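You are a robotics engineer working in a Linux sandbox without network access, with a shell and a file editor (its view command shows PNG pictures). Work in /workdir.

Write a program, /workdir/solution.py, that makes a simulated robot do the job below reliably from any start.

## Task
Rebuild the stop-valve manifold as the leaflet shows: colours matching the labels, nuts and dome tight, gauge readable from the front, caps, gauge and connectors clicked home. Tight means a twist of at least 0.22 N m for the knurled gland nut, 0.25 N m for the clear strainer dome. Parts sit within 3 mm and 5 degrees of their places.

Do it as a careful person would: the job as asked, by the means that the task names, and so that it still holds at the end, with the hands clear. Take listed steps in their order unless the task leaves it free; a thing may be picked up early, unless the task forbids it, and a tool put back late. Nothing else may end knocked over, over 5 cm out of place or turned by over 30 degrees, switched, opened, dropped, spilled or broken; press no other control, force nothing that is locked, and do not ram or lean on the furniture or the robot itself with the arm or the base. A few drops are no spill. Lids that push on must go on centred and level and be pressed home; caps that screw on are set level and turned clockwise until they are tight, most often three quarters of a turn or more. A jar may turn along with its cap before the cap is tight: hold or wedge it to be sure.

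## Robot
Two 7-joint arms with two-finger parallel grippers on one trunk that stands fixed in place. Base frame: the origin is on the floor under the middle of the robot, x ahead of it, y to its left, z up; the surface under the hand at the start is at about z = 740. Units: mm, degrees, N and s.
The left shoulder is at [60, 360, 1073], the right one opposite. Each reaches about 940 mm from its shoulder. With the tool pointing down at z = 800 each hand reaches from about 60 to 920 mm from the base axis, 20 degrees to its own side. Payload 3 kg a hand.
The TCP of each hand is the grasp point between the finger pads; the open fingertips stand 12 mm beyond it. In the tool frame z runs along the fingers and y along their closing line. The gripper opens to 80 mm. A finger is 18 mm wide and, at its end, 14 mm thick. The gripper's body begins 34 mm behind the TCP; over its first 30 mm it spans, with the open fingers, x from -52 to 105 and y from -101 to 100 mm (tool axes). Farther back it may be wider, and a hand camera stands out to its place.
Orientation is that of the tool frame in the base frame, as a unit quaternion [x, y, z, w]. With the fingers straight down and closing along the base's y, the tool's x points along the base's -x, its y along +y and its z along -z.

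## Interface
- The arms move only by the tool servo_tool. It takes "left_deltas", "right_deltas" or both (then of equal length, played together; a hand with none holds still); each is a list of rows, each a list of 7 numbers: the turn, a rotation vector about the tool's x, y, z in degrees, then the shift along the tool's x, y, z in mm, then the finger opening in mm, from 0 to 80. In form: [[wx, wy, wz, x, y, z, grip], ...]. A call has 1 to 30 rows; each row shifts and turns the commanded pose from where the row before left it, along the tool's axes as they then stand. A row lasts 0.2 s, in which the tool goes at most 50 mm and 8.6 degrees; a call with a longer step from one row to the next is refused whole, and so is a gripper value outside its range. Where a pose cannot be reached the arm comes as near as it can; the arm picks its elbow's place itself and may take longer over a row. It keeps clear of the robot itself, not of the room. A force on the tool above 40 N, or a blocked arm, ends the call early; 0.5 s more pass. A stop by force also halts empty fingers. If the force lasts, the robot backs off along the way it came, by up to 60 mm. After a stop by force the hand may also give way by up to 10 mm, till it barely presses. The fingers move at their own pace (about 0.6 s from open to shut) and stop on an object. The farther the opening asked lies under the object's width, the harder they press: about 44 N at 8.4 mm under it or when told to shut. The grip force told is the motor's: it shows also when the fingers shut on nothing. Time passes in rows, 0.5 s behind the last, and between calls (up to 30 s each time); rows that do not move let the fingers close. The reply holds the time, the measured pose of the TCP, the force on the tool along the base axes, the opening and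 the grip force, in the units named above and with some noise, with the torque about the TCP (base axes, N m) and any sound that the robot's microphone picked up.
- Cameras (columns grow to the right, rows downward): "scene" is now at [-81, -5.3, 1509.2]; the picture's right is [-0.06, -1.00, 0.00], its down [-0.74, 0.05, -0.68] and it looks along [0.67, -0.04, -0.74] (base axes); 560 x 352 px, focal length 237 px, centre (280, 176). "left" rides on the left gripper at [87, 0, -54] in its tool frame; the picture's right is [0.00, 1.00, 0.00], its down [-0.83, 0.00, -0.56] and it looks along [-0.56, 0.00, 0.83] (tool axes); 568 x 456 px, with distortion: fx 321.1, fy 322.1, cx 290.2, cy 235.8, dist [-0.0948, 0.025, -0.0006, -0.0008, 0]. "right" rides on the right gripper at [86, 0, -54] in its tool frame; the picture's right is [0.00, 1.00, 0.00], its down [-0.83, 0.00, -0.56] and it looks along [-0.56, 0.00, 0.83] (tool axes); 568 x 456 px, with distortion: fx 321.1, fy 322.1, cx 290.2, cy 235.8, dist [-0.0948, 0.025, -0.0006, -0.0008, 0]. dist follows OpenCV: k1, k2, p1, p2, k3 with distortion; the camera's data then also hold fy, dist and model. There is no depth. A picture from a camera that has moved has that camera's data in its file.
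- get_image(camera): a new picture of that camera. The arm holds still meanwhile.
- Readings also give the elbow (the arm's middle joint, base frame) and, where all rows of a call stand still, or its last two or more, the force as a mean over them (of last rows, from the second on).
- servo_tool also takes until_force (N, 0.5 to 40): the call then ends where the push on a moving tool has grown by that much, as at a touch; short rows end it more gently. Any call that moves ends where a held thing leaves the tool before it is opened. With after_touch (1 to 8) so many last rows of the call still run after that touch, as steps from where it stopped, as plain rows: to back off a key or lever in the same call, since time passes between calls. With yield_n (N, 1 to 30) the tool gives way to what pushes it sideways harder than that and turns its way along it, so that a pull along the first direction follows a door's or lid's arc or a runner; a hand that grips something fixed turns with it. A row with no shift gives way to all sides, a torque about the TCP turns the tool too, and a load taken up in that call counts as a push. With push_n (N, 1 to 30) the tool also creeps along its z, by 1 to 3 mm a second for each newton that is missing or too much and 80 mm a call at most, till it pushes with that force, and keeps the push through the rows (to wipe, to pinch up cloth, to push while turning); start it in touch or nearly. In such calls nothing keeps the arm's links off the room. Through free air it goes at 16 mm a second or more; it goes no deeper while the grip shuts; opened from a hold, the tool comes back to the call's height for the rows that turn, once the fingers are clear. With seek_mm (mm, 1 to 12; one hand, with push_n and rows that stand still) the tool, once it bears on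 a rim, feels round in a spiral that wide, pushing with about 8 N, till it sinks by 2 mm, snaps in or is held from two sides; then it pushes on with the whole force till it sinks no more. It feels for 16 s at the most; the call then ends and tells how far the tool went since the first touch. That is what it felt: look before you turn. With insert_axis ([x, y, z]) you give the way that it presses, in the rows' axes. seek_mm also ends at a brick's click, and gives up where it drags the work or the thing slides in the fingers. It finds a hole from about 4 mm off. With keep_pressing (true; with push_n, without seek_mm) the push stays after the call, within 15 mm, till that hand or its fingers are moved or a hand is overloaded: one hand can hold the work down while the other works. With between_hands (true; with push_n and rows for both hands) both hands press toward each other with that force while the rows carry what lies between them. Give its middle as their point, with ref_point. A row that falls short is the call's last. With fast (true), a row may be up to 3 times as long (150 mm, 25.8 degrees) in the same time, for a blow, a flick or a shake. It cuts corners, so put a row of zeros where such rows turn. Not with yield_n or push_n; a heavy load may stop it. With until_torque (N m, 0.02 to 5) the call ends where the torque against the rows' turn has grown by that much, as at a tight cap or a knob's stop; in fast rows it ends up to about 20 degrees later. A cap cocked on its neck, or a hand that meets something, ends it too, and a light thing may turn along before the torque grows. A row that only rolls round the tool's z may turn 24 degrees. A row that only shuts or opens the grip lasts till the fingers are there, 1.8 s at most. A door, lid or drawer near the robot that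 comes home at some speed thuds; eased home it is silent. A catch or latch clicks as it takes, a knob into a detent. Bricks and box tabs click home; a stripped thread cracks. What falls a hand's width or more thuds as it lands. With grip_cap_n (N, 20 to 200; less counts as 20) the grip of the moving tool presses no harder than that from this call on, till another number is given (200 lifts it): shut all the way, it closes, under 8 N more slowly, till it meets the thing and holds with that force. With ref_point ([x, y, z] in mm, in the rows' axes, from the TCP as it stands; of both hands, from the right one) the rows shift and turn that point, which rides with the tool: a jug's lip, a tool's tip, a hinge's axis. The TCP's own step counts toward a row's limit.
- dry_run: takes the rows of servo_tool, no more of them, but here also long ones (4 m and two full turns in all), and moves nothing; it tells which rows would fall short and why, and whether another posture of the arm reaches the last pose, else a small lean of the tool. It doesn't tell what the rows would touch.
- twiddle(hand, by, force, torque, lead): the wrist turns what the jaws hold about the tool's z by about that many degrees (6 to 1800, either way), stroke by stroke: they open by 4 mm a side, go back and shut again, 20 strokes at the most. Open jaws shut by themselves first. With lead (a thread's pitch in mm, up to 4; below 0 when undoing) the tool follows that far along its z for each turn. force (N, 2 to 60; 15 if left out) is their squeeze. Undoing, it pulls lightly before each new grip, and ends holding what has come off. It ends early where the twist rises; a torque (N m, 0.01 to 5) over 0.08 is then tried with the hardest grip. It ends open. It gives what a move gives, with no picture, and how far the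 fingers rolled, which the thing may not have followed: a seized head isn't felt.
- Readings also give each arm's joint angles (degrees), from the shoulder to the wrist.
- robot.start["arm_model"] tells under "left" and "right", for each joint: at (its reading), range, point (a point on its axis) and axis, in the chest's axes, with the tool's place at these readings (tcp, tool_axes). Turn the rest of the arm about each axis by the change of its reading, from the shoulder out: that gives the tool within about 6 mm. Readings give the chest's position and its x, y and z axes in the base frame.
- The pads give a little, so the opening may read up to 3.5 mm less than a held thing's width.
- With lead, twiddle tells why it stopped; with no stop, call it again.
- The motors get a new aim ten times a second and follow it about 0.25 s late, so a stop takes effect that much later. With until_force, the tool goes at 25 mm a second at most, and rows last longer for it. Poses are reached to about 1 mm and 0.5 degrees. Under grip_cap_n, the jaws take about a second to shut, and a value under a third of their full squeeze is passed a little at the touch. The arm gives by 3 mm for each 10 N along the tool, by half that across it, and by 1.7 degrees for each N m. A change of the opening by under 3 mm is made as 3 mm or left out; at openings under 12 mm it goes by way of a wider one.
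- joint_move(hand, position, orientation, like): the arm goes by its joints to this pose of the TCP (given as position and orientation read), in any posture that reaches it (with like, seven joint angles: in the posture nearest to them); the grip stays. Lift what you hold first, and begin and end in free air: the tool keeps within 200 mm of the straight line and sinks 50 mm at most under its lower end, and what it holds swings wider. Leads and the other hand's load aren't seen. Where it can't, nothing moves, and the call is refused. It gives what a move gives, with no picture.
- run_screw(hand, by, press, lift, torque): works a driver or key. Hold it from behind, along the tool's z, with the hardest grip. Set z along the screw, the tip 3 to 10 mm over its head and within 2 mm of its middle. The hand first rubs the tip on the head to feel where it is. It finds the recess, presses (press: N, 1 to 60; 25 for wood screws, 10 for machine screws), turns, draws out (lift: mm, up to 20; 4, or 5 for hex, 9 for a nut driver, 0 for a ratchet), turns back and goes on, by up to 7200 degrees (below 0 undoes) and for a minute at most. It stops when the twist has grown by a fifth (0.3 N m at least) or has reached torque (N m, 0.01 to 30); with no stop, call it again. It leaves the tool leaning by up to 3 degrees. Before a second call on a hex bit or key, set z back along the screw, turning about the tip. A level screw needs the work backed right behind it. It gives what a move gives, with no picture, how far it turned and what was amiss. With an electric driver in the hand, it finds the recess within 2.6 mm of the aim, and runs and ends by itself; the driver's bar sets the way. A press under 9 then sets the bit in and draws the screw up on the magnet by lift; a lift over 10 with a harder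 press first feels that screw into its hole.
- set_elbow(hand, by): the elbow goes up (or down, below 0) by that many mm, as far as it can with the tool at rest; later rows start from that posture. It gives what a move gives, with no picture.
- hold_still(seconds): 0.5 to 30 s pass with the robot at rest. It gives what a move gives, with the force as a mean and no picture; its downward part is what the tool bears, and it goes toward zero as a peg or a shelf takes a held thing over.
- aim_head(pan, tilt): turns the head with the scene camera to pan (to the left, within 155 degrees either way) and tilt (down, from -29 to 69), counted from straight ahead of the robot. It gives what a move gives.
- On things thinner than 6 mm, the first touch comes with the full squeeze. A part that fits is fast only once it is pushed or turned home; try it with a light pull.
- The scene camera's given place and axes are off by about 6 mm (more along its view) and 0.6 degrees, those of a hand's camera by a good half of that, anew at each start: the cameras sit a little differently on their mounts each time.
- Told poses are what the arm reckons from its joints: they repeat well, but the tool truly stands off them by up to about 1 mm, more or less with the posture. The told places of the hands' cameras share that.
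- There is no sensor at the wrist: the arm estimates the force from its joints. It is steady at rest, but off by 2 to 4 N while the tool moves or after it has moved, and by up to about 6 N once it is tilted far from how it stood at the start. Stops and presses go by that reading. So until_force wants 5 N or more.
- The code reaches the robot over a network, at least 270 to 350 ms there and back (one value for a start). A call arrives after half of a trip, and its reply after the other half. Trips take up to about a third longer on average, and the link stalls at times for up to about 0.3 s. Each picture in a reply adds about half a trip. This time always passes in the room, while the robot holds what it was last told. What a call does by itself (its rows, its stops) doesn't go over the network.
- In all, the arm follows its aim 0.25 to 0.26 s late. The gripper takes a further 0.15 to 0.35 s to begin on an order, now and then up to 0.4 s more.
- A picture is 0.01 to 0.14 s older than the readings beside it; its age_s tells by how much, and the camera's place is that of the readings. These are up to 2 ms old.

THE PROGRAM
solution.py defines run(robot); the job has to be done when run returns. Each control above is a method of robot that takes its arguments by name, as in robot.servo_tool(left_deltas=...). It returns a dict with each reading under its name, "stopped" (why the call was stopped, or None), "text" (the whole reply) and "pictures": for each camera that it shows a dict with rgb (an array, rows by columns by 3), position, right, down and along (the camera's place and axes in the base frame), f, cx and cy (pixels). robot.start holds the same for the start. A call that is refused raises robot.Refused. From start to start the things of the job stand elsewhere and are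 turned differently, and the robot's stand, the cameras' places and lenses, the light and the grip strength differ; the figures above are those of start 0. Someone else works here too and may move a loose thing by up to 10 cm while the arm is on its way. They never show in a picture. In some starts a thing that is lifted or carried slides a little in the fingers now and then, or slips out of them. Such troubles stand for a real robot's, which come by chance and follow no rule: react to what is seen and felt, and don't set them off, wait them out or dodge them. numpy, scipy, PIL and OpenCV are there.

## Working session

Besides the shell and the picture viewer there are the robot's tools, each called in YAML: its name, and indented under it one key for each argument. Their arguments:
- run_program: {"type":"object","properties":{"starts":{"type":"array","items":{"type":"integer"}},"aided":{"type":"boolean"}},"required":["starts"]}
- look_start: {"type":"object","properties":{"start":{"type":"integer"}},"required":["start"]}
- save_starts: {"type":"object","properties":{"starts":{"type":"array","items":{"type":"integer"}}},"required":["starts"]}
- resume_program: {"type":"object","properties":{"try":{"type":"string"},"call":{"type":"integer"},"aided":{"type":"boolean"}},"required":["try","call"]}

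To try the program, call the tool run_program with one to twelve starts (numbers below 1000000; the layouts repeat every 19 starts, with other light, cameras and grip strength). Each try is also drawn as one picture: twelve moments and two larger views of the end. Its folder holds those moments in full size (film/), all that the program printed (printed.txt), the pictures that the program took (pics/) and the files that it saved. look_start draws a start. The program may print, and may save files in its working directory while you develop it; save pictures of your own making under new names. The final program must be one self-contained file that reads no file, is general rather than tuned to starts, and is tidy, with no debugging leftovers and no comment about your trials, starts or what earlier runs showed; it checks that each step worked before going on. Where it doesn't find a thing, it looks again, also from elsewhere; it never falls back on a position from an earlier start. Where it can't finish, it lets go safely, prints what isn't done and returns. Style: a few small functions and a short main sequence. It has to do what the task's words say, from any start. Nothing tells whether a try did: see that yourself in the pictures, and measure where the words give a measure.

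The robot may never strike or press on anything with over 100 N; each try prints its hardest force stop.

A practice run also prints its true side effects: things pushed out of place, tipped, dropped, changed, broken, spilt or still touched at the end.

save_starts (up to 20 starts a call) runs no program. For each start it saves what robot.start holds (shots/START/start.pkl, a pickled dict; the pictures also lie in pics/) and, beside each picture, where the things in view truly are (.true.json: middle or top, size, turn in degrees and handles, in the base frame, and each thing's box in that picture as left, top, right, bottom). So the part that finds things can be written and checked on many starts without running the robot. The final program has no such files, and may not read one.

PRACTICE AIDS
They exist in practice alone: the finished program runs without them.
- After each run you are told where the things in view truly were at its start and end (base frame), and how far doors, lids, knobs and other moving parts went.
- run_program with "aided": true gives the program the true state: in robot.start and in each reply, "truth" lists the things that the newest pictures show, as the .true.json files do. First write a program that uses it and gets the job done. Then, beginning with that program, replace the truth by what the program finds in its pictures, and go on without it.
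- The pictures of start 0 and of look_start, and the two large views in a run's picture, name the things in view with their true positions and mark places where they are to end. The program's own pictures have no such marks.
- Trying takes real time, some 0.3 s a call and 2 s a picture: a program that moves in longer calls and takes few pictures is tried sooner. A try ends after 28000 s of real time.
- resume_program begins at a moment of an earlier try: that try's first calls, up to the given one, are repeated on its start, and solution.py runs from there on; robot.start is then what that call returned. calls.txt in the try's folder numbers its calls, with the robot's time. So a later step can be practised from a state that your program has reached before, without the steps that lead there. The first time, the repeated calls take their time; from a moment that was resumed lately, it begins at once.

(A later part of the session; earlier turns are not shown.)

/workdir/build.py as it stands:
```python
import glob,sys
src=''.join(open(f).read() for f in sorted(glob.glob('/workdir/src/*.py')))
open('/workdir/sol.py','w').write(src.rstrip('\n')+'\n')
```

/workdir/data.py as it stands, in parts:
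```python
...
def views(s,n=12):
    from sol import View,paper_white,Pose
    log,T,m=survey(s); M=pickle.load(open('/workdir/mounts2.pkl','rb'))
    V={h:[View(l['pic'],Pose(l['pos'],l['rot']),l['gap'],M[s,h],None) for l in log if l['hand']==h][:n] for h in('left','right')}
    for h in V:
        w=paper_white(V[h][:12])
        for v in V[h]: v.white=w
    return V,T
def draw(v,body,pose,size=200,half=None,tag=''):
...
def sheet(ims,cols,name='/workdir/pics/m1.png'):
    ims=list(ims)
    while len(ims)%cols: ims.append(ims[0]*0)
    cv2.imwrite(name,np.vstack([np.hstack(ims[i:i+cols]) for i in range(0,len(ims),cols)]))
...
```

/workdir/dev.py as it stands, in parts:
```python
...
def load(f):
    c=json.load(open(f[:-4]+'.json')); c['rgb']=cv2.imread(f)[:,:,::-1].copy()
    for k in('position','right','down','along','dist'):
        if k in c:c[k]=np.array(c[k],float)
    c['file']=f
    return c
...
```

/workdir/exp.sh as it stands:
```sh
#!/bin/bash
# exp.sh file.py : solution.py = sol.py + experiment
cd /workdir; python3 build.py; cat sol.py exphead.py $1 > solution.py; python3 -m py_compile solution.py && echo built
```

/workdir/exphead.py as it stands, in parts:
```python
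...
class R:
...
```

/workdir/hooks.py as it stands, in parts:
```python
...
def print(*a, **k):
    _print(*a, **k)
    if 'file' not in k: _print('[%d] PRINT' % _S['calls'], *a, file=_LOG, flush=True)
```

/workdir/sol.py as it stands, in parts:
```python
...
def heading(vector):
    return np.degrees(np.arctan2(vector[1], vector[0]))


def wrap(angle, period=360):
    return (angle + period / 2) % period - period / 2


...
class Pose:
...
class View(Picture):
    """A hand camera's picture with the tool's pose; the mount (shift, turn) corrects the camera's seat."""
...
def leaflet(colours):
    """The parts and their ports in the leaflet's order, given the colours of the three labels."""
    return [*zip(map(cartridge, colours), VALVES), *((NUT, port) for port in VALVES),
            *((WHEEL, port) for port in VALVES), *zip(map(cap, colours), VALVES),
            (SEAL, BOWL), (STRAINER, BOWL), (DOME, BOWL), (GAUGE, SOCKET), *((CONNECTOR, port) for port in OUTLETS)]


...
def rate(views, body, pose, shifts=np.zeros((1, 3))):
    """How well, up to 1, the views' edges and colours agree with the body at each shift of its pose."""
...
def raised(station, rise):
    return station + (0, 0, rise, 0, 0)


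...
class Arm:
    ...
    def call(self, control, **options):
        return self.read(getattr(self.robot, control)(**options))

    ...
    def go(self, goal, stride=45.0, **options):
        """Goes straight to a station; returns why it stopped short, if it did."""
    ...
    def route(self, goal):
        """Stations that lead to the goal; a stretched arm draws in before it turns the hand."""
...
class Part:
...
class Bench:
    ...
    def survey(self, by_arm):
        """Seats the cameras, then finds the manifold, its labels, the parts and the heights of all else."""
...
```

resume_program:
  try: "018_start7"
  call: 139
  aided: true

```text
start 7: the program ran to its end; ended at 576 s after 118 calls; force stops 1, the hardest at 40 N; side effects: none; picture: runs/020_start7/film.png
truly, at the start (base frame, mm): red valve cartridge middle [802.0, 32.0, 767.0], turned -143.0 degrees; black handwheel middle [583.0, -192.0, 746.0], turned 0.0 degrees; blue valve cartridge middle [425.0, 294.0, 767.0], turned -147.0 degrees; black handwheel middle [454.0, 79.0, 746.0], turned 97.0 degrees; green valve cartridge middle [359.0, 155.0, 767.0], turned 46.0 degrees; black handwheel middle [674.0, -230.0, 746.0], turned -82.0 degrees; orange sealing ring middle [799.0, -190.0, 744.0], turned 1.0 degrees; gauze strainer middle [397.0, 211.0, 768.0], turned -140.0 degrees; knurled gland nut middle [483.0, 171.0, 747.0], turned -99.0 degrees; red index cap middle [507.0, 11.0, 747.0], turned -69.0 degrees; white hose connector middle [737.0, 54.0, 771.0], turned -88.0 degrees; knurled gland nut middle [549.0, 300.0, 747.0], turned 18.0 degrees; blue index cap middle [522.0, -75.0, 747.0], turned 54.0 degrees; white hose connector middle [739.0, 4.0,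 771.0], turned -88.0 degrees; knurled gland nut middle [729.0, 272.0, 747.0], turned -86.0 degrees; green index cap middle [522.0, 52.0, 747.0], turned -105.0 degrees
truly, at the end (base frame, mm): red valve cartridge middle [650.0, 39.0, 813.0], turned -159.0 degrees; black handwheel middle [583.0, -192.0, 746.0], turned 0.0 degrees; blue valve cartridge middle [648.0, -26.0, 813.0], turned -163.0 degrees; black handwheel middle [454.0, 79.0, 746.0], turned 97.0 degrees; green valve cartridge middle [647.0, -92.0, 813.0], turned 19.0 degrees; black handwheel middle [674.0, -230.0, 746.0], turned -82.0 degrees; orange sealing ring middle [799.0, -190.0, 744.0], turned 1.0 degrees; gauze strainer middle [397.0, 211.0, 768.0], turned -140.0 degrees; knurled gland nut middle [650.0, 39.0, 803.0], turned -129.0 degrees; red index cap middle [507.0, 11.0, 747.0], turned -69.0 degrees; white hose connector middle [737.0, 54.0, 771.0], turned -88.0 degrees; knurled gland nut middle [549.0, 300.0, 747.0], turned 18.0 degrees; blue index cap middle [522.0, -75.0, 747.0], turned 54.0 degrees; white hose connector middle [739.0, 4.0, 771.0], turned -88.0 degrees; knurled gland nut middle [729.0, 272.0, 747.0], turned -86.0 degrees; green index cap middle [522.0, 52.0, 747.0], turned -105.0 degrees
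    [('dge', 651, 38, -157.0), ('dge', 651, -28, -162.0), ('dge', 651, -94, 20.0), ('nut', 651, 38, -114.0)]
3 30 810 grip 35.5 [0.8, -0.6, 0.7] []    [('dge', 651, 38, -158.0), ('dge', 651, -28, -162.0), ('dge', 651, -94, 20.0), ('nut', 651, 38, -119.0)]
8 12 810 grip 34.1 [-0.1, 0.9, 1.4] []    [('dge', 651, 38, -158.0), ('dge', 651, -28, -162.0), ('dge', 651, -94, 20.0), ('nut', 651, 38, -119.0)]
16 8 810 grip 34.7 [-1.8, 1.8, 2.2] []    [('dge', 651, 38, -158.0), ('dge', 651, -28, -162.0), ('dge', 650, -94, 20.0), ('nut', 651, 38, -122.0)]
24 8 810 grip 32.8 [-0.8, -1.6, 0.8] []    [('dge', 651, 38, -158.0), ('dge', 651, -28, -162.0), ('dge', 651, -93, 20.0), ('nut', 651, 39, -123.0)]
24 8 808 grip 34.1 [-0.8, -0.6, 1.6] []    [('dge', 650, 38, -158.0), ('dge', 650, -27, -162.0), ('dge', 649, -93, 19.0), ('nut', 650, 39, -127.0)]
24 8 814 grip 34.9 [-1.9, 0.0, -0.5] []    [('dge', 649, 39, -159.0), ('dge', 648, -27, -163.0), ('dge', 647, -93, 19.0), ('nut', 650, 39, -129.0)]
50.0 3 0.10:- 0.15:14 0.20:- 0.30:- 0.40:- 0.50:- 0.70:-
50.0 10 0.10:9 0.15:25 0.20:- 0.30:43 0.40:- 0.50:- 0.70:-
0.0 3 0.10:-0 0.15:20 0.20:0 0.30:- 0.40:3 0.50:18 0.70:-
0.0 10 0.10:0 0.15:-0 0.20:-0 0.30:-0 0.40:1 0.50:21 0.70:-
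    [('dge', 650, 39, -159.0), ('dge', 648, -26, -163.0), ('dge', 647, -92, 19.0), ('nut', 650, 39, -129.0)]
```

```bash
cd /workdir && python3 - <<'X'
import pickle,numpy as np
from sol import *
np.set_printoptions(precision=1,suppress=True,linewidth=200)
for s,rng in ((13,(470,512)),(7,(450,466)),(7,(708,790))):
    L=pickle.load(open('runs/016_start%d/views.pkl'%s,'rb'))
    print(s)
    for i,v in enumerate(L['views']):
        if rng[0]<=v['call']<=rng[1]:
            p,r=v['tool']; print(i,v['call'],v['hand'],v['tag'],p,'yaw %.0f tilt %.0f'%(heading(r[:,1])-90,heading(-r[2,::-2])))
X
sed -n 476,494p runs/016_start13/calls.txt
cat > e5.py <<'X'
def run(robot):
    print(robot.start['text'])
    print({k: v for k, v in robot.start.items() if k not in ('text', 'pictures', 'arm_model', 'truth')})
X
./exp.sh e5.py
```

```text
13
140 470 right gauge [650.2   1.8 855.8] yaw -256 tilt 5
141 478 right gauge [649.9   2.4 866.9] yaw -256 tilt 5
142 487 right  [710.  -51.9 912.9] yaw -0 tilt -6
143 489 right  [734.4 -87.9 912.6] yaw 69 tilt -6
144 495 right connector [ 747.8 -103.3  900.6] yaw -225 tilt 5
145 497 right connector [ 747.8 -101.9  832.9] yaw -225 tilt 5
146 499 right connector [ 749.3 -102.2  790.9] yaw -225 tilt 5
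147 503 right  [ 749.7 -100.4  917.3] yaw -145 tilt -19
148 505 right  [ 748.9 -101.3  917. ] yaw -154 tilt -19
149 507 right  [ 748.9 -103.   916.5] yaw -224 tilt -19
7
165 456 right  [ 673.  -229.1  917.9] yaw -13 tilt -19
166 458 right  [ 672.7 -230.   916.7] yaw 57 tilt -19
167 460 right  [ 674.  -230.4  917.4] yaw -233 tilt -19
168 462 right  [ 675.2 -228.9  917.5] yaw -163 tilt -19
7
242 714 left  [796.4 291.2 917.5] yaw 80 tilt -19
243 716 left  [760.1 286.5 913.2] yaw 10 tilt -6
244 718 left  [797.  294.  916.8] yaw -60 tilt -19
245 720 left  [797.2 292.7 917.5] yaw -130 tilt -19
246 727 right gauge [ 743.3 -111.3  900.4] yaw -210 tilt -5
247 729 right gauge [ 742.2 -110.5  832.3] yaw -210 tilt -5
248 731 right gauge [ 743.  -110.5  791.2] yaw -210 tilt -5
249 744 left connector [735.7  53.  899.8] yaw -15 tilt -0
250 746 left connector [738.   55.7 832.7] yaw -15 tilt -0
251 748 left connector [737.6  54.3 791.3] yaw -15 tilt 0
252 753 left connector [593.9  38.6 891.2] yaw 0 tilt 0
253 755 left connector [593.   38.3 848.2] yaw -0 tilt 0
254 762 left connector [594.9  40.1 860.3] yaw -0 tilt 1
255 766 left connector [739.3   3.1 900.8] yaw -30 tilt -5
256 768 left connector [739.5   5.2 832.9] yaw -30 tilt -5
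257 779 left  [740.    3.4 917.5] yaw 57 tilt -19
258 781 left  [703.6  12.9 913.3] yaw -13 tilt -6
259 783 left  [735.1  42.7 912.4] yaw -83 tilt -6
260 785 left  [741.3   5.  917.2] yaw -152 tilt -19
476 1404.1 s servo_tool
477 1406.0 s servo_tool
478 1406.5 s get_image
479 1411.1 s servo_tool
480 1412.6 s servo_tool
481 1414.0 s servo_tool
482 1415.5 s servo_tool
483 1416.8 s servo_tool
484 1418.2 s servo_tool
485 1421.3 s servo_tool
486 1423.1 s servo_tool
487 1423.6 s get_image
488 1427.2 s servo_tool
489 1427.9 s get_image
490 1429.9 s servo_tool
491 1431.2 s servo_tool
492 1432.6 s servo_tool
493 1437.2 s servo_tool
494 1439.1 s servo_tool
built
```

resume_program:
  try: "016_start13"
  call: 480

```text
start 13: the program ran to its end; ended at 1413 s after 0 calls; force stops 1, the hardest at 40 N; side effects: none; picture: runs/021_start13/film.png
truly, at the start (base frame, mm): red valve cartridge middle [463.0, 113.0, 767.0], turned -179.0 degrees; black handwheel middle [515.0, -305.0, 746.0], turned -134.0 degrees; blue valve cartridge middle [628.0, 165.0, 767.0], turned 2.0 degrees; black handwheel middle [431.0, -72.0, 746.0], turned -86.0 degrees; green valve cartridge middle [799.0, -79.0, 767.0], turned -166.0 degrees; black handwheel middle [406.0, -149.0, 746.0], turned -29.0 degrees; orange sealing ring middle [721.0, -336.0, 744.0], turned 43.0 degrees; gauze strainer middle [642.0, 223.0, 768.0], turned 172.0 degrees; knurled gland nut middle [471.0, 162.0, 747.0], turned -96.0 degrees; red index cap middle [528.0, -182.0, 747.0], turned -91.0 degrees; white hose connector middle [748.0, -52.0, 771.0], turned -90.0 degrees; knurled gland nut middle [581.0, 167.0, 747.0], turned -95.0 degrees; blue index cap middle [493.0, -69.0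, 747.0], turned -83.0 degrees; white hose connector middle [748.0, -102.0, 771.0], turned -90.0 degrees; knurled gland nut middle [681.0, 165.0, 747.0], turned -118.0 degrees; green index cap middle [484.0, -127.0, 747.0], turned -83.0 degrees
truly, at the end (base frame, mm): red valve cartridge middle [649.0, -63.0, 813.0], turned 166.0 degrees; black handwheel middle [648.0, -129.0, 826.0], turned -90.0 degrees; blue valve cartridge middle [648.0, -128.0, 813.0], turned -29.0 degrees; black handwheel middle [649.0, -62.0, 826.0], turned -90.0 degrees; green valve cartridge middle [647.0, -194.0, 813.0], turned -150.0 degrees; black handwheel middle [647.0, -194.0, 826.0], turned 0.0 degrees; orange sealing ring middle [432.0, -30.0, 744.0], turned 58.0 degrees; gauze strainer middle [650.0, 67.0, 814.0], turned -173.0 degrees; knurled gland nut middle [649.0, -62.0, 803.0], turned -130.0 degrees; red index cap middle [649.0, -63.0, 841.0], turned -61.0 degrees; white hose connector middle [748.0, -52.0, 771.0], turned -90.0 degrees; knurled gland nut middle [648.0, -128.0, 803.0], turned -138.0 degrees; blue index cap middle [648.0, -128.0, 839.0], turned -98.0 degrees; white hose connector middle [748.0, -102.0, 771.0], turned -90.0 degrees; knurled gland nut middle [647.0, -194.0, 803.0], turned -133.0 degrees; green index cap middle [647.0, -194.0, 841.0], turned -98.0 degrees
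clock: 1412.6
left_position: [380.0, 539.4, 1059.1]
left_orientation: [-0.001, 1.0, 0.0, 0.001]
left_force: [1.5, -0.2, -0.2]
left_ft_torque: [0.01, 0.23, 0.03]
left_finger_gap: 55.6
left_grip_force: 0.2
left_joint angles: [-27.4, -31.7, -1.8, 151.5, -1.1, 60.1, -28.3]
left_elbow: [-25.8, 318.0, 1385.0]
right_position: [745.6, -53.0, 899.4]
right_orientation: [-0.505, 0.863, 0.0, 0.002]
right_force: [1.2, 1.2, -0.1]
right_ft_torque: [-0.41, 0.36, 0.09]
right_finger_gap: 47.7
right_grip_force: 0.1
right_joint angles: [163.5, -86.0, -90.7, 67.8, -86.1, 90.7, -9.4]
right_elbow: [386.0, -370.2, 1093.8]
right joints allow a turn about the tool's z of: [120.0, -190.0]
chest position: [0.1, -0.1, 1073.0]
chest axes: [[1.0, 0.0, 0.0], [0.0, 1.0, 0.0], [0.0, 0.0, 1.0]]
head pan, tilt: [-9.5, 48.8]
stops so far: 1, the hardest at 40 N
{'stopped': None, 'clock': 1412.6, 'left_position': [380.0, 539.4, 1059.1], 'left_orientation': [-0.001, 1.0, 0.0, 0.001], 'left_force': [1.5, -0.2, -0.2], 'left_ft_torque': [0.01, 0.23, 0.03], 'left_finger_gap': 55.6, 'left_grip_force': 0.2, 'left_joint angles': [-27.4, -31.7, -1.8, 151.5, -1.1, 60.1, -28.3], 'left_elbow': [-25.8, 318.0, 1385.0], 'right_position': [745.6, -53.0, 899.4], 'right_orientation': [-0.505, 0.863, 0.0, 0.002], 'right_force': [1.2, 1.2, -0.1], 'right_ft_torque': [-0.41, 0.36, 0.09], 'right_finger_gap': 47.7, 'right_grip_force': 0.1, 'right_joint angles': [163.5, -86.0, -90.7, 67.8, -86.1, 90.7, -9.4], 'right_elbow': [386.0, -370.2, 1093.8], "right joints allow a turn about the tool's z of": [120.0, -190.0], 'chest position': [0.1, -0.1, 1073.0], 'chest axes': [[1.0, 0.0, 0.0], [0.0, 1.0, 0.0], [0.0, 0.0, 1.0]], 'head pan, tilt': [-9.5, 48.8], 'stops so far': '1, the hardest at 40 N'}
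```

```bash
cd /workdir && python3 - <<'X'
import pickle,numpy as np
from sol import *
import data
np.set_printoptions(precision=1,suppress=True,linewidth=200)
m=data.survey(13)[2]
for j in (m['right']['joints'] if 'joints' in m['right'] else m['right']): print(j)
L=pickle.load(open('runs/016_start13/views.pkl','rb'))
W=[]
for i,v in enumerate(L['views'][24:146]):
    if v['hand']=='right':
        p,r=v['tool']; mid=heading(p-[60,-360,0])+55
        st=[*np.round(p[:2]).tolist(),960,round(mid+wrap(heading(r[:,1])-90-mid)),round(heading(-r[2,::-2]))]
        if not W or np.abs(np.subtract(W[-1],st)).max()>12: W.append(st)
print(len(W))
open('e6.py','w').write('W=%r\n'%[[float(x) for x in w] for w in W]+'''
def run(robot):
    robot = R(robot); robot.quiet = True; arm = Arm(robot, 'right'); left = Arm(robot, 'left')
    left.go(left.rest); arm.go(arm.rest); out = open('log.txt', 'w')
    for w in W:
        s = None
        for st in arm.route(np.array(w))[1:]: s = arm.go(st)
        r = robot.last
        print(np.round(w), np.round(r['right_joint angles']), np.round(r['right_elbow']), r.get("right joints allow a turn about the tool's z of"), s, file=out, flush=True)
''')
X
./exp.sh e6.py
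```

```text
at
range
point
axis
slides
tcp
tool_axes
36
built
```

resume_program:
  try: "016_start13"
  call: 4

```text
start 13: the program ran to its end; ended at 113 s after 41 calls; force stops 0; side effects: none; picture: runs/022_start13/film.png
truly, at the start (base frame, mm): red valve cartridge middle [463.0, 113.0, 767.0], turned -179.0 degrees; black handwheel middle [515.0, -305.0, 746.0], turned -134.0 degrees; blue valve cartridge middle [628.0, 165.0, 767.0], turned 2.0 degrees; black handwheel middle [431.0, -72.0, 746.0], turned -86.0 degrees; green valve cartridge middle [799.0, -79.0, 767.0], turned -166.0 degrees; black handwheel middle [406.0, -149.0, 746.0], turned -29.0 degrees; orange sealing ring middle [721.0, -336.0, 744.0], turned 43.0 degrees; gauze strainer middle [642.0, 223.0, 768.0], turned 172.0 degrees; knurled gland nut middle [471.0, 162.0, 747.0], turned -96.0 degrees; red index cap middle [528.0, -182.0, 747.0], turned -91.0 degrees; white hose connector middle [748.0, -52.0, 771.0], turned -90.0 degrees; knurled gland nut middle [581.0, 167.0, 747.0], turned -95.0 degrees; blue index cap middle [493.0, -69.0, 747.0], turned -83.0 degrees; white hose connector middle [748.0, -102.0, 771.0], turned -90.0 degrees; knurled gland nut middle [681.0, 165.0, 747.0], turned -118.0 degrees; green index cap middle [484.0, -127.0, 747.0], turned -83.0 degrees
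truly, at the end (base frame, mm): red valve cartridge middle [463.0, 113.0, 767.0], turned -179.0 degrees; black handwheel middle [515.0, -305.0, 746.0], turned -134.0 degrees; blue valve cartridge middle [628.0, 165.0, 767.0], turned 2.0 degrees; black handwheel middle [431.0, -72.0, 746.0], turned -86.0 degrees; green valve cartridge middle [799.0, -79.0, 767.0], turned -166.0 degrees; black handwheel middle [406.0, -149.0, 746.0], turned -29.0 degrees; orange sealing ring middle [721.0, -336.0, 744.0], turned 43.0 degrees; gauze strainer middle [642.0, 223.0, 768.0], turned 172.0 degrees; knurled gland nut middle [471.0, 162.0, 747.0], turned -96.0 degrees; red index cap middle [528.0, -182.0, 747.0], turned -91.0 degrees; white hose connector middle [748.0, -52.0, 771.0], turned -90.0 degrees; knurled gland nut middle [581.0, 167.0, 747.0], turned -95.0 degrees; blue index cap middle [493.0, -69.0, 747.0], turned -83.0 degrees; white hose connector middle [748.0, -102.0, 771.0], turned -90.0 degrees; knurled gland nut middle [681.0, 165.0, 747.0], turned -118.0 degrees; green index cap middle [484.0, -127.0, 747.0], turned -83.0 degrees
```

```bash
cd /workdir && cat runs/022_start13/log.txt; python3 -c "
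import data,numpy as np
m=data.survey(13)[2]['right']
for k in m: print(k, m[k])"
```

```text
[463. 113. 960.  45.   0.] [ 28.  21.  23. 109. -10.  52.  11.] [ 206. -244. 1341.] [110.0, -250.0] None
[652. -62. 960.  30.   0.] [14. 27. 14. 99. -7. 55.  1.] [ 262. -287. 1319.] [130.0, -230.0] None
[628. 165. 960.  45.   0.] [ 34.  52.  16.  58. -14.  72.   3.] [ 295. -177. 1207.] [120.0, -220.0] None
[ 651. -128.  960.   15.    0.] [ 12.  22.  10. 106.  -5.  52.  10.] [ 245. -304. 1336.] [120.0, -250.0] None
[799. -80. 960.   0.   0.] [18. 57.  6. 46. -5. 77. 22.] [ 352. -256. 1175.] [100.0, -240.0] None
[ 650. -194.  960.   15.   -1.] [  8.  19.   8. 111.  -4.  52.   3.] [ 235. -324. 1347.] [120.0, -240.0] None
[472. 162. 960.  45.   0.] [ 33.  28.  22.  98. -12.  56.  14.] [ 226. -217. 1316.] [110.0, -240.0] None
[651. -62. 960.  30.   0.] [15. 26. 14. 99. -8. 55.  1.] [ 261. -286. 1320.] [130.0, -230.0] None
[651. -62. 960.  -8.  -1.] [20. 26.  8. 99. -3. 56. 37.] [ 258. -277. 1319.] [90.0, -270.0] None
[582. 167. 960.  90.   0.] [ 28.  45.  25.  72. -19.  67. -36.] [ 286. -199. 1245.] [170.0, -180.0] None
[ 652. -126.  960.   60.    0.] [  5.  22.  18. 106.  -9.  52. -33.] [ 250. -318. 1335.] [160.0, -200.0] None
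[392. 150. 960.  60.   0.] [ 30.  20.  29. 113. -12.  51.   5.] [ 191. -239. 1347.] [120.0, -240.0] None
[ 651. -194.  960.   15.   -1.] [  6.  19.  10. 110.  -4.  52.   3.] [ 237. -326. 1345.] [120.0, -240.0] None
[431. -72. 960.  30.   0.] [ 17.  -4.  21. 141.   2.  42.   7.] [ 103. -316. 1394.] [110.0, -210.0] None
[429. -72. 960.  13. -19.] [ 16.   5.  20. 128.   6.  65.  19.] [ 153. -305. 1381.] [100.0, -230.0] None
[431. -74. 960.  83. -19.] [ 18.   3.  24. 130. -16.  62. -32.] [ 138. -299. 1384.] [150.0, -170.0] None
[433. -72. 960. 153. -19.] [ 19.  -6.  22. 145. -27.  36. -90.] [  91. -316. 1395.] [210.0, -120.0] None
[431. -70. 960. 223. -19.] [  38.   -8.    0.  154.    6.   15. -190.] [  88. -337. 1398.] [350.0, -20.0] None
[435.   9. 960.  45.   0.] [ 29.   5.  16. 130.  -2.  45.   1.] [ 143. -289. 1381.] [120.0, -210.0] None
[651. -61. 960.  38.   0.] [20. 26.  8. 99. -4. 55. -9.] [ 256. -277. 1320.] [140.0, -220.0] None
[ 514. -306.  960.    0.    0.] [  9.  -6.  -2. 144.  -0.  42.   7.] [ 110. -355. 1396.] [110.0, -210.0] None
[ 652. -128.  960.   44.    0.] [ 16.  22.   6. 106.  -3.  52. -21.] [ 244. -299. 1336.] [150.0, -220.0] None
[ 405. -150.  960.   30.    0.] [ 21. -15.  11. 153.   4.  42.  -2.] [  50. -346. 1399.] [160.0, -220.0] None
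[ 652. -195.  960.   59.    0.] [ 12.  18.   4. 111.  -2.  50. -42.] [ 232. -318. 1347.] [170.0, -200.0] None
[ 528. -183.  960.    0.    0.] [ 18.   1.   2. 135.   0.  44.  20.] [ 141. -330. 1388.] [90.0, -220.0] None
[651. -62. 960.  30.   0.] [21. 26.  7. 99. -4. 55. -1.] [ 256. -275. 1320.] [130.0, -230.0] None
[491. -70. 960.  30.   0.] [ 24.   4.  10. 132.  -1.  44.   5.] [ 148. -305. 1383.] [110.0, -210.0] None
[ 652. -128.  960.   15.    0.] [ 18.  22.   4. 106.  -2.  52.   8.] [ 243. -296. 1336.] [120.0, -250.0] None
[ 484. -128.  960.   30.    0.] [ 20.  -2.   9. 139.   0.  43.  -1.] [ 122. -324. 1391.] [120.0, -200.0] None
[ 651. -195.  960.   15.    0.] [ 13.  18.   2. 111.  -1.  50.   1.] [ 232. -316. 1347.] [120.0, -220.0] None
[ 732. -356.  960.   30.    0.] [  0.  28.   0.  97.  -0.  56. -30.] [ 279. -359. 1315.] [160.0, -190.0] None
[ 747. -217.  960.  105.    5.] [ -3.  35.  17.  87.  -5.  60. -91.] [ 306. -347. 1287.] [230.0, -140.0] None
[651.   1. 960. 104.   5.] [ 13.  32.  21.  92.  -7.  56. -69.] [ 281. -279. 1299.] [200.0, -160.0] None
[710. -52. 960.   0.  -6.] [24. 41.  1. 74.  2. 71. 24.] [ 305. -250. 1259.] [100.0, -250.0] None
[734. -88. 960.  69.  -6.] [ 16.  42.  10.  73. -11.  71. -41.] [ 316. -270. 1255.] [170.0, -180.0] None
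[ 748. -103.  960.  135.    5.] [   3.   44.   24.   74.  -12.   68. -109.] [ 330. -313. 1250.] [240.0, -110.0] None
at [5.46, 4.19, 2.46, 109.48, -0.19, 66.35, 8.0]
range [[-164.0, 164.0], [-99.0, 99.0], [-164.0, 164.0], [6.0, 174.0], [-164.0, 164.0], [-33.0, 179.0], [-209.0, 119.0]]
point [[60.0, -360.0, 0.0], [60.0, -360.0, 0.0], [83.0, -357.8, 315.2], [164.5, -346.5, 309.1], [545.6, -293.3, 230.6], [545.6, -293.3, 230.6], [632.7, -281.0, 123.5]]
axis [[0.0, 0.0, 1.0], [-0.0951, 0.9955, 0.0], [0.0727, 0.0069, 0.9973], [-0.1376, 0.9905, 0.0031], [0.907, 0.1273, -0.4014], [-0.1389, 0.9903, 0.0002], [-0.0004, 0.0001, -1.0]]
slides [False, False, False, False, False, False, False]
tcp [632.7, -281.0, 23.5]
tool_axes [[-1.0, 0.0003, 0.0004], [0.0003, 1.0, 0.0001], [-0.0004, 0.0001, -1.0]]
```

```bash
cd /workdir && for d in runs/011_* runs/016_*; do echo $d $(stat -c '%y' $d/solution.py | cut -c12-19) $(stat -c '%y' $d/printed.txt | cut -c12-19) $(ls -tr $d/pics | sed -n 8p | xargs -I{} stat -c '%y' $d/pics/{} | cut -c12-19) $(ls -t $d/pics | head -1 | xargs -I{} stat -c '%y' $d/pics/{} | cut -c12-19) $(tail -1 $d/printed.txt | cut -c1-60); done; df -h /workdir | tail -1; du -sh runs
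```

```text
runs/011_start1 01:36:08 01:36:08 00:00:00 00:00:00
runs/011_start10 01:35:32 01:35:32 00:00:00 00:00:00
runs/011_start2 01:35:51 01:35:51 00:00:00 00:00:00
runs/011_start4 01:35:51 01:35:51 00:00:00 00:00:00
runs/011_start5 01:35:32 01:35:33 00:00:00 00:00:00
runs/011_start6 01:35:48 01:35:49 00:00:00 00:00:00
runs/011_start7 01:35:51 01:35:52 00:00:00 00:00:00
runs/011_start8 01:35:32 01:35:33 00:00:00 00:00:00
runs/011_start9 01:35:32 01:35:33 00:00:00 00:00:00
runs/016_start11 03:03:47 03:03:48 00:00:00 00:00:00
runs/016_start13 03:03:48 03:26:39 00:00:00 00:00:00 calls 527 clock 1504.4 real 1370
runs/016_start4 03:03:48 03:29:10 00:00:00 00:00:00 calls 600 clock 1771.5 real 1521
runs/016_start7 03:03:47 03:36:47 00:00:00 00:00:00 calls 851 clock 2600.7 real 1979
/dev/vda        252G  2.3G   79G   3% /
818M	runs
```

```bash
cd /workdir && cat > e7.py <<'X'
def run(robot):
    robot = R(robot); arm = Arm(robot, 'right'); arm.opening = 50.0
    print(arm.go(raised(arm.station, 120)), robot.last['right_joint angles'])
    for st in arm.route(arm.rest)[1:]: print(arm.go(st), robot.last['right_joint angles'], robot.last['right_elbow'])
    arm.call('joint_move', hand='right', position=list(arm.rest[:3]), orientation=[0, 1, 0, 0], like=[0, 0, 0, 120, 0, 60, 0])
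    print(robot.last['right_joint angles'], robot.last['right_elbow'])
X
./exp.sh e7.py
```

```text
built
```

resume_program:
  try: "016_start13"
  call: 480

```text
start 13: the program ran to its end; ended at 1424 s after 5 calls; force stops 0; side effects: none; picture: runs/023_start13/film.png
truly, at the start (base frame, mm): red valve cartridge middle [463.0, 113.0, 767.0], turned -179.0 degrees; black handwheel middle [515.0, -305.0, 746.0], turned -134.0 degrees; blue valve cartridge middle [628.0, 165.0, 767.0], turned 2.0 degrees; black handwheel middle [431.0, -72.0, 746.0], turned -86.0 degrees; green valve cartridge middle [799.0, -79.0, 767.0], turned -166.0 degrees; black handwheel middle [406.0, -149.0, 746.0], turned -29.0 degrees; orange sealing ring middle [721.0, -336.0, 744.0], turned 43.0 degrees; gauze strainer middle [642.0, 223.0, 768.0], turned 172.0 degrees; knurled gland nut middle [471.0, 162.0, 747.0], turned -96.0 degrees; red index cap middle [528.0, -182.0, 747.0], turned -91.0 degrees; white hose connector middle [748.0, -52.0, 771.0], turned -90.0 degrees; knurled gland nut middle [581.0, 167.0, 747.0], turned -95.0 degrees; blue index cap middle [493.0, -69.0, 747.0], turned -83.0 degrees; white hose connector middle [748.0, -102.0, 771.0], turned -90.0 degrees; knurled gland nut middle [681.0, 165.0, 747.0], turned -118.0 degrees; green index cap middle [484.0, -127.0, 747.0], turned -83.0 degrees
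truly, at the end (base frame, mm): black handwheel middle [648.0, -129.0, 826.0], turned -90.0 degrees; blue valve cartridge middle [648.0, -128.0, 813.0], turned -29.0 degrees; black handwheel middle [649.0, -62.0, 826.0], turned -90.0 degrees; black handwheel middle [647.0, -194.0, 826.0], turned 0.0 degrees; orange sealing ring middle [432.0, -30.0, 744.0], turned 58.0 degrees; gauze strainer middle [650.0, 67.0, 814.0], turned -173.0 degrees; knurled gland nut middle [649.0, -62.0, 803.0], turned -130.0 degrees; white hose connector middle [748.0, -52.0, 771.0], turned -90.0 degrees; knurled gland nut middle [648.0, -128.0, 803.0], turned -138.0 degrees; blue index cap middle [648.0, -128.0, 839.0], turned -98.0 degrees; white hose connector middle [748.0, -102.0, 771.0], turned -90.0 degrees; knurled gland nut middle [647.0, -194.0, 803.0], turned -133.0 degrees; green index cap middle [647.0, -194.0, 841.0], turned -98.0 degrees; white hose connector middle [748.0, -152.0, 771.0], turned -90.0 degrees; clear strainer dome middle [650.0, 68.0, 821.0], turned -123.0 degrees; pressure gauge middle [650.0, 1.0, 793.0], turned -89.0 degrees
1414s/0 servo {} [745.9 -54.4 919.6] yaw 61 F [ 1.1  0.3 -0.3] Tz 0.01 gap 50.7 0.1 
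1415s/0 servo {} [745.8 -55.6 932.2] yaw 61 F [ 0.7 -0.5 -1.4] Tz -0.01 gap 50.7 0.1 
1416s/0 servo {} [746.7 -57.2 943. ] yaw 60 F [ 0.1  0.2 -1.5] Tz -0.07 gap 50.7 0.0 
out of reach [163.7, -80.8, -91.6, 66.7, -81.0, 92.0, -9.8]
1420s/1 servo {} [ 380.1 -540.8 1058.9] yaw 0 F [ 1.1  0.1 -1.2] Tz 0.04 gap 50.7 0.0 
None [52.4, -82.1, -59.7, 144.6, -59.8, 100.3, 21.9] [-71.0, -646.9, 1158.1]
1424s/1 joint {'position': [np.int64(380), np.int64(-540), np.int64(1060)], 'orientation': [0, 1, 0, 0], 'like': [0, 0, 0, 120, 0, 60, 0]} [ 380.3 -540.4 1060. ] yaw -0 F [ 0.2  1.2 -1.2] Tz 0.2 gap 50.7 0.0 
[-30.0, -31.6, 0.6, 151.3, 0.4, 60.2, -29.6] [-22.0, -312.0, 1384.9]
```

```bash
cd /workdir && cat >> data.py <<'X'
def logged(folder):
    import sol
    L=pickle.load(open('/workdir/runs/'+folder+'/views.pkl','rb'))
    fs=[f for f in sorted(glob.glob('/workdir/runs/'+folder+'/pics/*.png'),key=lambda f:int(f.split('/')[-1].split('_')[0])) if not f.split('/')[-1].startswith('000')]
    assert len(fs)==len(L['views']),(len(fs),len(L['views']))
    last={l['hand']:l for l in L['views']}
    def get(i):
        l=L['views'][i]; pic=dict(l['pic'],rgb=cv2.imread(fs[i])[:,:,::-1].copy())
        v=sol.View(pic,sol.Pose(*l['tool']),l['gap'],last[l['hand']]['mount'],last[l['hand']]['white']); v.truth=l['truth']; v.number=i
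        return v
    return L,get
def kind_named(name):
    import sol
    return {k.name:k for k,_ in sol.leaflet(('red','blue','green'))}[name]
def true_pose(truths,kind,near):
    import sol
    c=[t for t in truths if kind.name.split()[-1] in t['name'] and not('dome' in t['name'] and kind.name=='strainer') and 'thumb' not in t['name']]
    if not c: return None
    t=min(c,key=lambda t:np.linalg.norm(t['centre'][:2]-near[:2]))
    if np.linalg.norm(t['centre'][:2]-near[:2])>8: return None
    return sol.Pose(np.array([*t['centre'][:2],t['foot_top_z'][0]],float)),t
X
cat > m1.py <<'X'
from sol import *
import data,sys
ims=[]
for f in ('016_start4','016_start13'):
    L,get=data.logged(f)
    for name in sys.argv[1:]:
        ev=[e for e in L['events'] if e['what']=='observe' and e['kind']==name and len(e['views'])==3]
        if not ev: continue
        e=ev[0]; k=data.kind_named(name); V=[get(i) for i in e['views']]
        r=data.true_pose(sum((v.truth for v in V),[]),k,e['pose'][0])
        pose=r[0] if r else Pose(*e['pose']); print(f,name,r and r[1],e['pose'][0])
        for v in V[1:]: ims.append(data.draw(v,Part(k,pose).visible,pose,330,tag='%s %.2f'%(name,rate([v],Part(k,pose).visible,pose)[0])))
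data.sheet(ims,4)
X
python3 m1.py strainer dome connector
```

```text
016_start4 strainer {'name': 'gauze strainer', 'centre': [506.0, 61.0, 768.0], 'size': [26.0, 26.0, 56.0], 'yaw': 23.0, 'tilt': 0, 'foot_top_z': [740.0, 796.0]} [506.03315678  60.66527919 738.74569198]
016_start4 dome {'name': 'clear strainer dome', 'centre': [804.0, 180.0, 767.0], 'size': [52.0, 52.0, 55.0], 'yaw': -90.0, 'tilt': 0, 'foot_top_z': [740.0, 795.0]} [804.59965707 180.41498021 737.85520198]
016_start4 connector {'name': 'white hose connector', 'centre': [750.0, -48.0, 771.0], 'size': [23.0, 23.0, 49.0], 'yaw': -89.0, 'tilt': 0, 'foot_top_z': [747.0, 796.0]} [749.37472407 -48.41120419 746.66137683]
016_start13 strainer {'name': 'gauze strainer', 'centre': [642.0, 223.0, 768.0], 'size': [26.0, 26.0, 56.0], 'yaw': 172.0, 'tilt': 0, 'foot_top_z': [740.0, 796.0]} [642.75300442 222.91414713 738.25722783]
016_start13 dome {'name': 'clear strainer dome', 'centre': [834.0, 195.0, 767.0], 'size': [52.0, 52.0, 55.0], 'yaw': -95.0, 'tilt': 0, 'foot_top_z': [740.0, 795.0]} [834.75621465 195.30639701 737.77385713]
016_start13 connector {'name': 'white hose connector', 'centre': [748.0, -102.0, 771.0], 'size': [23.0, 23.0, 49.0], 'yaw': -90.0, 'tilt': 0, 'foot_top_z': [747.0, 796.0]} [ 748.09587723 -102.13835755  746.67355126]
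```

View /workdir/pics/m1.png

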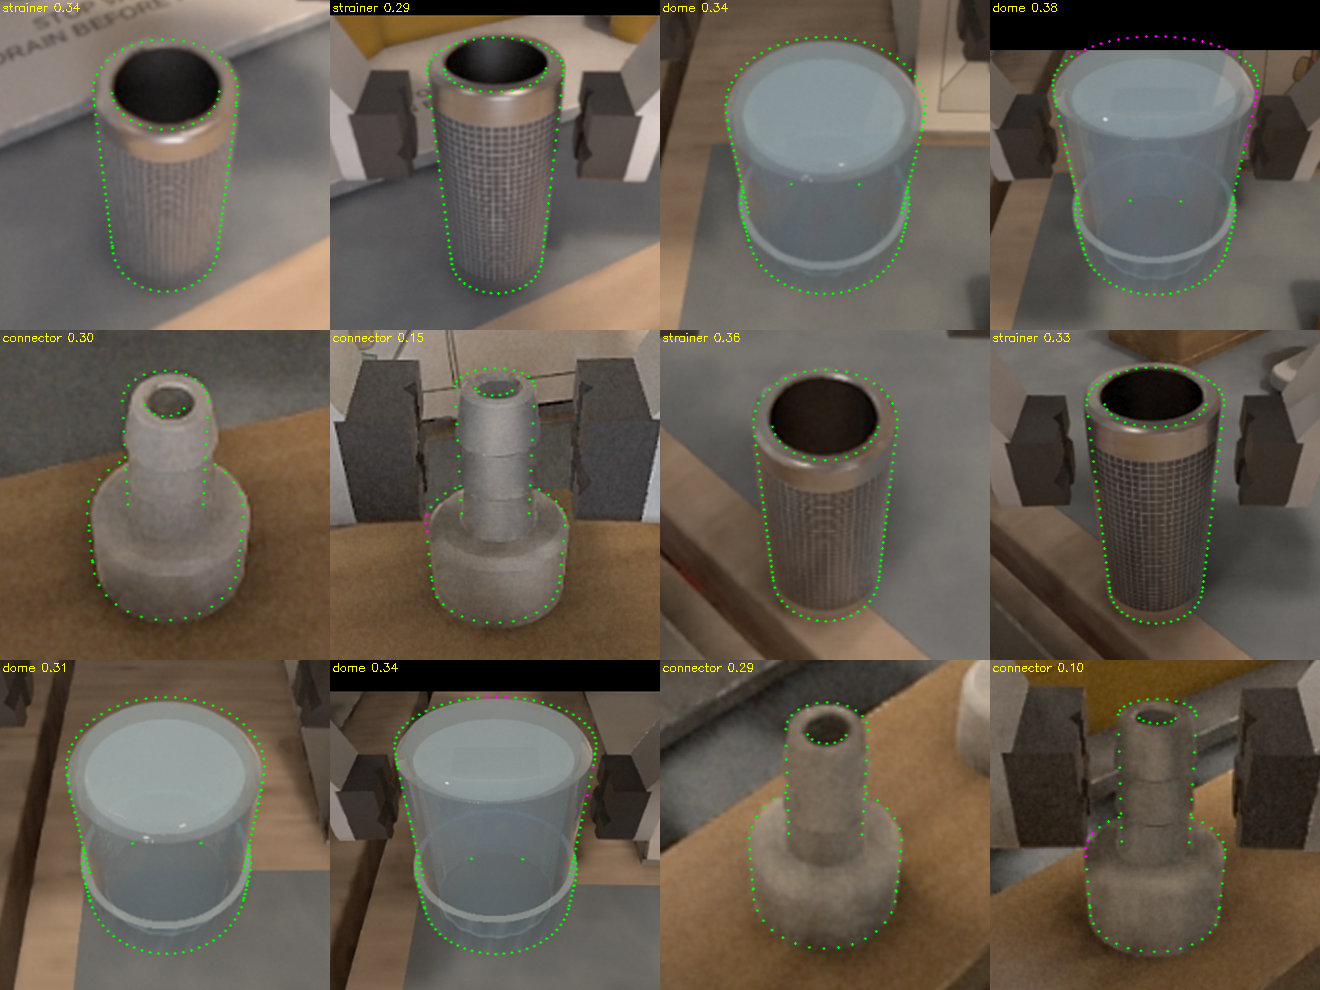

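```bash
cd /workdir && cat fitdims.py; python3 m1.py "red cartridge" "red cap" handwheel gauge "gland nut" "sealing ring" | cut -c1-220
```

```text
from data import *
from sol import *
import sol
from dataclasses import replace
def offsets(view,body,pose,reach):
    """edge points with the measured offset along the normal, and for each its ring and which dims it depends on"""
    points,pixels,normals=edge_pixels(view,body,pose)
    steps=np.arange(-reach-1,reach+1.01,.25)
    profile=sample(view.tones,pixels[:,None]+normals[:,None]*steps[:,None])
    rise=norm(profile[:,4:]-profile[:,:-4],axis=-1)
    peak=np.argmax(rise*np.exp(-.5*(steps[2:-2]/reach)**2),1)
    near=np.abs(np.arange(rise.shape[1])-peak[:,None])<=5
    s=np.max(rise*near,1); mass=np.maximum(rise*near-.7*s[:,None],1e-9)
    return points,pixels,normals,mass@steps[2:-2]/mass.sum(1),s**2/(s**2+.03**2)*(sample(view.mask,pixels)>.99)
def fit(body,groups,free=(0,1),tie=None,reaches=(5,4,3,2,2,1.5),damp=1.0):
    body=list(body); poses=[g[1] for g in groups]; n=len(body)*4
    for reach in reaches:
        J=[];r=[];w=[]
        for gi,(vs,_) in enumerate(groups):
            for v in vs:
                pts,px,nn,off,wt=offsets(v,tuple(body),poses[gi],reach)
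                row=np.zeros((len(pts),n+len(free)*len(groups)))
                def d(delta): return np.sum((v.project(poses[gi].apply(pts+.1*delta))-px)*nn,1)*10
                done=np.zeros(len(pts),bool)
                for k,g in enumerate(body):
                    rel=pts-[g.x,g.y,0]; rad=np.hypot(rel[:,0],rel[:,1]); e=rel*[1,1,0]/(rad[:,None]+1e-9)
                    inz=(pts[:,2]>=g.bottom-1e-6)&(pts[:,2]<=g.top+1e-6)&~done
                    o=inz&(np.abs(rad-g.outer)<=g.lobes+1e-4); i=inz&(np.abs(rad-g.inner)<1e-4); on=o|i; done|=on
                    row[:,4*k]=d(UP*np.ones((len(pts),1)))*(on&(np.abs(pts[:,2]-g.bottom)<1e-6))
                    row[:,4*k+1]=d(UP*np.ones((len(pts),1)))*(on&(np.abs(pts[:,2]-g.top)<1e-6))
                    row[:,4*k+2]=d(e)*o; row[:,4*k+3]=d(e)*i
                for j,a in enumerate(free): row[:,n+gi*len(free)+j]=d(np.tile(np.eye(3)[a]@poses[gi].rot,(len(pts),1)))
                J.append(row);r.append(off);w.append(wt)
        J=np.concatenate(J);r=np.concatenate(r);w=np.concatenate(w)
        T=np.eye(J.shape[1])
        for grp in tie or []:
            for b in grp[1:]: T[:,grp[0]]+=T[:,b]; T[:,b]=0
        J=J@T; x=np.zeros(J.shape[1])
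        for sc in np.geomspace(reach,.6,5):
            W=J.T*w/(1+((r-J@x)/sc)**2); x=np.linalg.solve(W@J+damp*len(groups)*np.eye(len(x)),W@r)
        x=T@x
        body=[replace(g,bottom=g.bottom+x[4*k],top=g.top+x[4*k+1],outer=g.outer+x[4*k+2],inner=g.inner+x[4*k+3]) for k,g in enumerate(body)]
        for gi in range(len(groups)):
            s=np.zeros(6); s[list(free)]=x[n+gi*len(free):n+(gi+1)*len(free)]; poses[gi]=poses[gi].moved(s)
    return tuple(body),poses
def show(body): return ', '.join('Ring(%.1f, %.1f, %.1f, %.1f, "%s")'%(g.bottom,g.top,g.outer,g.inner,g.colour) for g in body)
def chain(k): return [(4*i+1,4*i+4) for i in range(k-1)]
if __name__=='__main__':
    V,L=run13(); ims=[]
    for name,ids,xy,z,b,tie in (('wheel',(0,1,2,3),(448,-165),740,(Ring(1,11,21.5,5.5,'black',lobes=.7),),None),('cap',(8,9,10,11),(513,-122),740,(Ring(.5,13.5,9.5,0,'red'),),None),
        ('gauze',(16,17,18,19),(440,48),740,(Ring(0,55.6,12.6,9.6,'steel'),),None),('nut',(21,22,23,24),(543,142),740,NUT,chain(2)+[(2,6)]),('cartridge',(29,30,31,32),(443,121),740,cartridge_body('blue'),chain(4)),
        ('connector',(37,38,39,40),(735,-143),747,CONNECTOR[1:],chain(2)),('gauge',(45,46,47,48),(734.5,-258),747,(Ring(23,41.5,19.8,0,'steel'),Ring(41.5,42,18.2,0,'white')),None)):
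        c=[t for t in L[ids[1]]['truth'] if name in t['name']]
        t=min(c,key=lambda t:norm(np.subtract(t['centre'][:2],xy))) if c else dict(centre=[*xy,0],name='gauge')
        P=Pose(np.array([*t['centre'][:2],z],float)+[1,.3,0],turn([0,0,t.get('yaw',0)])); vs=[V[i] for i in ids]
        B,(Q,)=fit(b,[(vs,P)],tie=tie)
        R=refine(vs,B,Q,np.eye(6)[:3])
        print(name,(Q.pos-P.pos).round(2),(R.pos-P.pos).round(2),rate(vs,B,Q).round(2),show(B))
        ims+=[draw(v,B,Q,300,tag=name) for v in vs[1::2]]
    sheet(ims,5)
016_start4 red cartridge {'name': 'red valve cartridge', 'centre': [732.0, 178.0, 767.0], 'size': [20.0, 20.0, 54.0], 'yaw': 145.0, 'tilt': 0, 'foot_top_z': [740.0, 794.0]} [732.30610067 177.80370897 739.70810162]
016_start4 red cap {'name': 'red index cap', 'centre': [474.0, -101.0, 747.0], 'size': [19.0, 19.0, 14.0], 'yaw': -105.0, 'tilt': 0, 'foot_top_z': [740.0, 754.0]} [ 474.15384022 -100.65650732  739.50004053]
016_start4 handwheel {'name': 'black handwheel', 'centre': [426.0, -186.0, 746.0], 'size': [44.0, 44.0, 12.0], 'yaw': 178.0, 'tilt': 0, 'foot_top_z': [740.0, 752.0]} [ 426.25344692 -185.72474036  739.75467576]
016_start4 gauge None [ 752.45055391 -213.83821496  746.51566772]
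016_start4 gland nut {'name': 'knurled gland nut', 'centre': [510.0, 157.0, 747.0], 'size': [38.0, 38.0, 15.0], 'yaw': -93.0, 'tilt': 0, 'foot_top_z': [740.0, 755.0]} [510.12034109 157.46177564 739.74053831]
016_start4 sealing ring {'name': 'orange sealing ring', 'centre': [725.0, -351.0, 744.0], 'size': [52.0, 52.0, 8.0], 'yaw': 83.0, 'tilt': 0, 'foot_top_z': [740.0, 748.0]} [ 725.15719902 -350.60350326  739.58596418]
016_start13 red cartridge {'name': 'red valve cartridge', 'centre': [463.0, 113.0, 767.0], 'size': [20.0, 20.0, 54.0], 'yaw': -179.0, 'tilt': 0, 'foot_top_z': [740.0, 794.0]} [462.41638041 112.96333996 739.81117762]
016_start13 red cap {'name': 'red index cap', 'centre': [528.0, -182.0, 747.0], 'size': [19.0, 19.0, 14.0], 'yaw': -91.0, 'tilt': 0, 'foot_top_z': [740.0, 754.0]} [ 527.07836857 -182.26308538  740.22055074]
016_start13 handwheel {'name': 'black handwheel', 'centre': [435.0, 9.0, 746.0], 'size': [44.0, 44.0, 12.0], 'yaw': -84.0, 'tilt': 0, 'foot_top_z': [740.0, 752.0]} [435.04783046   8.7862616  740.2243619 ]
016_start13 gauge None [ 747.84870401 -216.12514184  746.61806946]
016_start13 gland nut {'name': 'knurled gland nut', 'centre': [471.0, 162.0, 747.0], 'size': [38.0, 38.0, 15.0], 'yaw': -96.0, 'tilt': 0, 'foot_top_z': [740.0, 755.0]} [470.62467688 161.43186001 740.09327615]
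016_start13 sealing ring {'name': 'orange sealing ring', 'centre': [721.0, -336.0, 744.0], 'size': [52.0, 52.0, 8.0], 'yaw': 43.0, 'tilt': 0, 'foot_top_z': [740.0, 748.0]} [ 721.07520936 -335.59695098  739.75010427]
```

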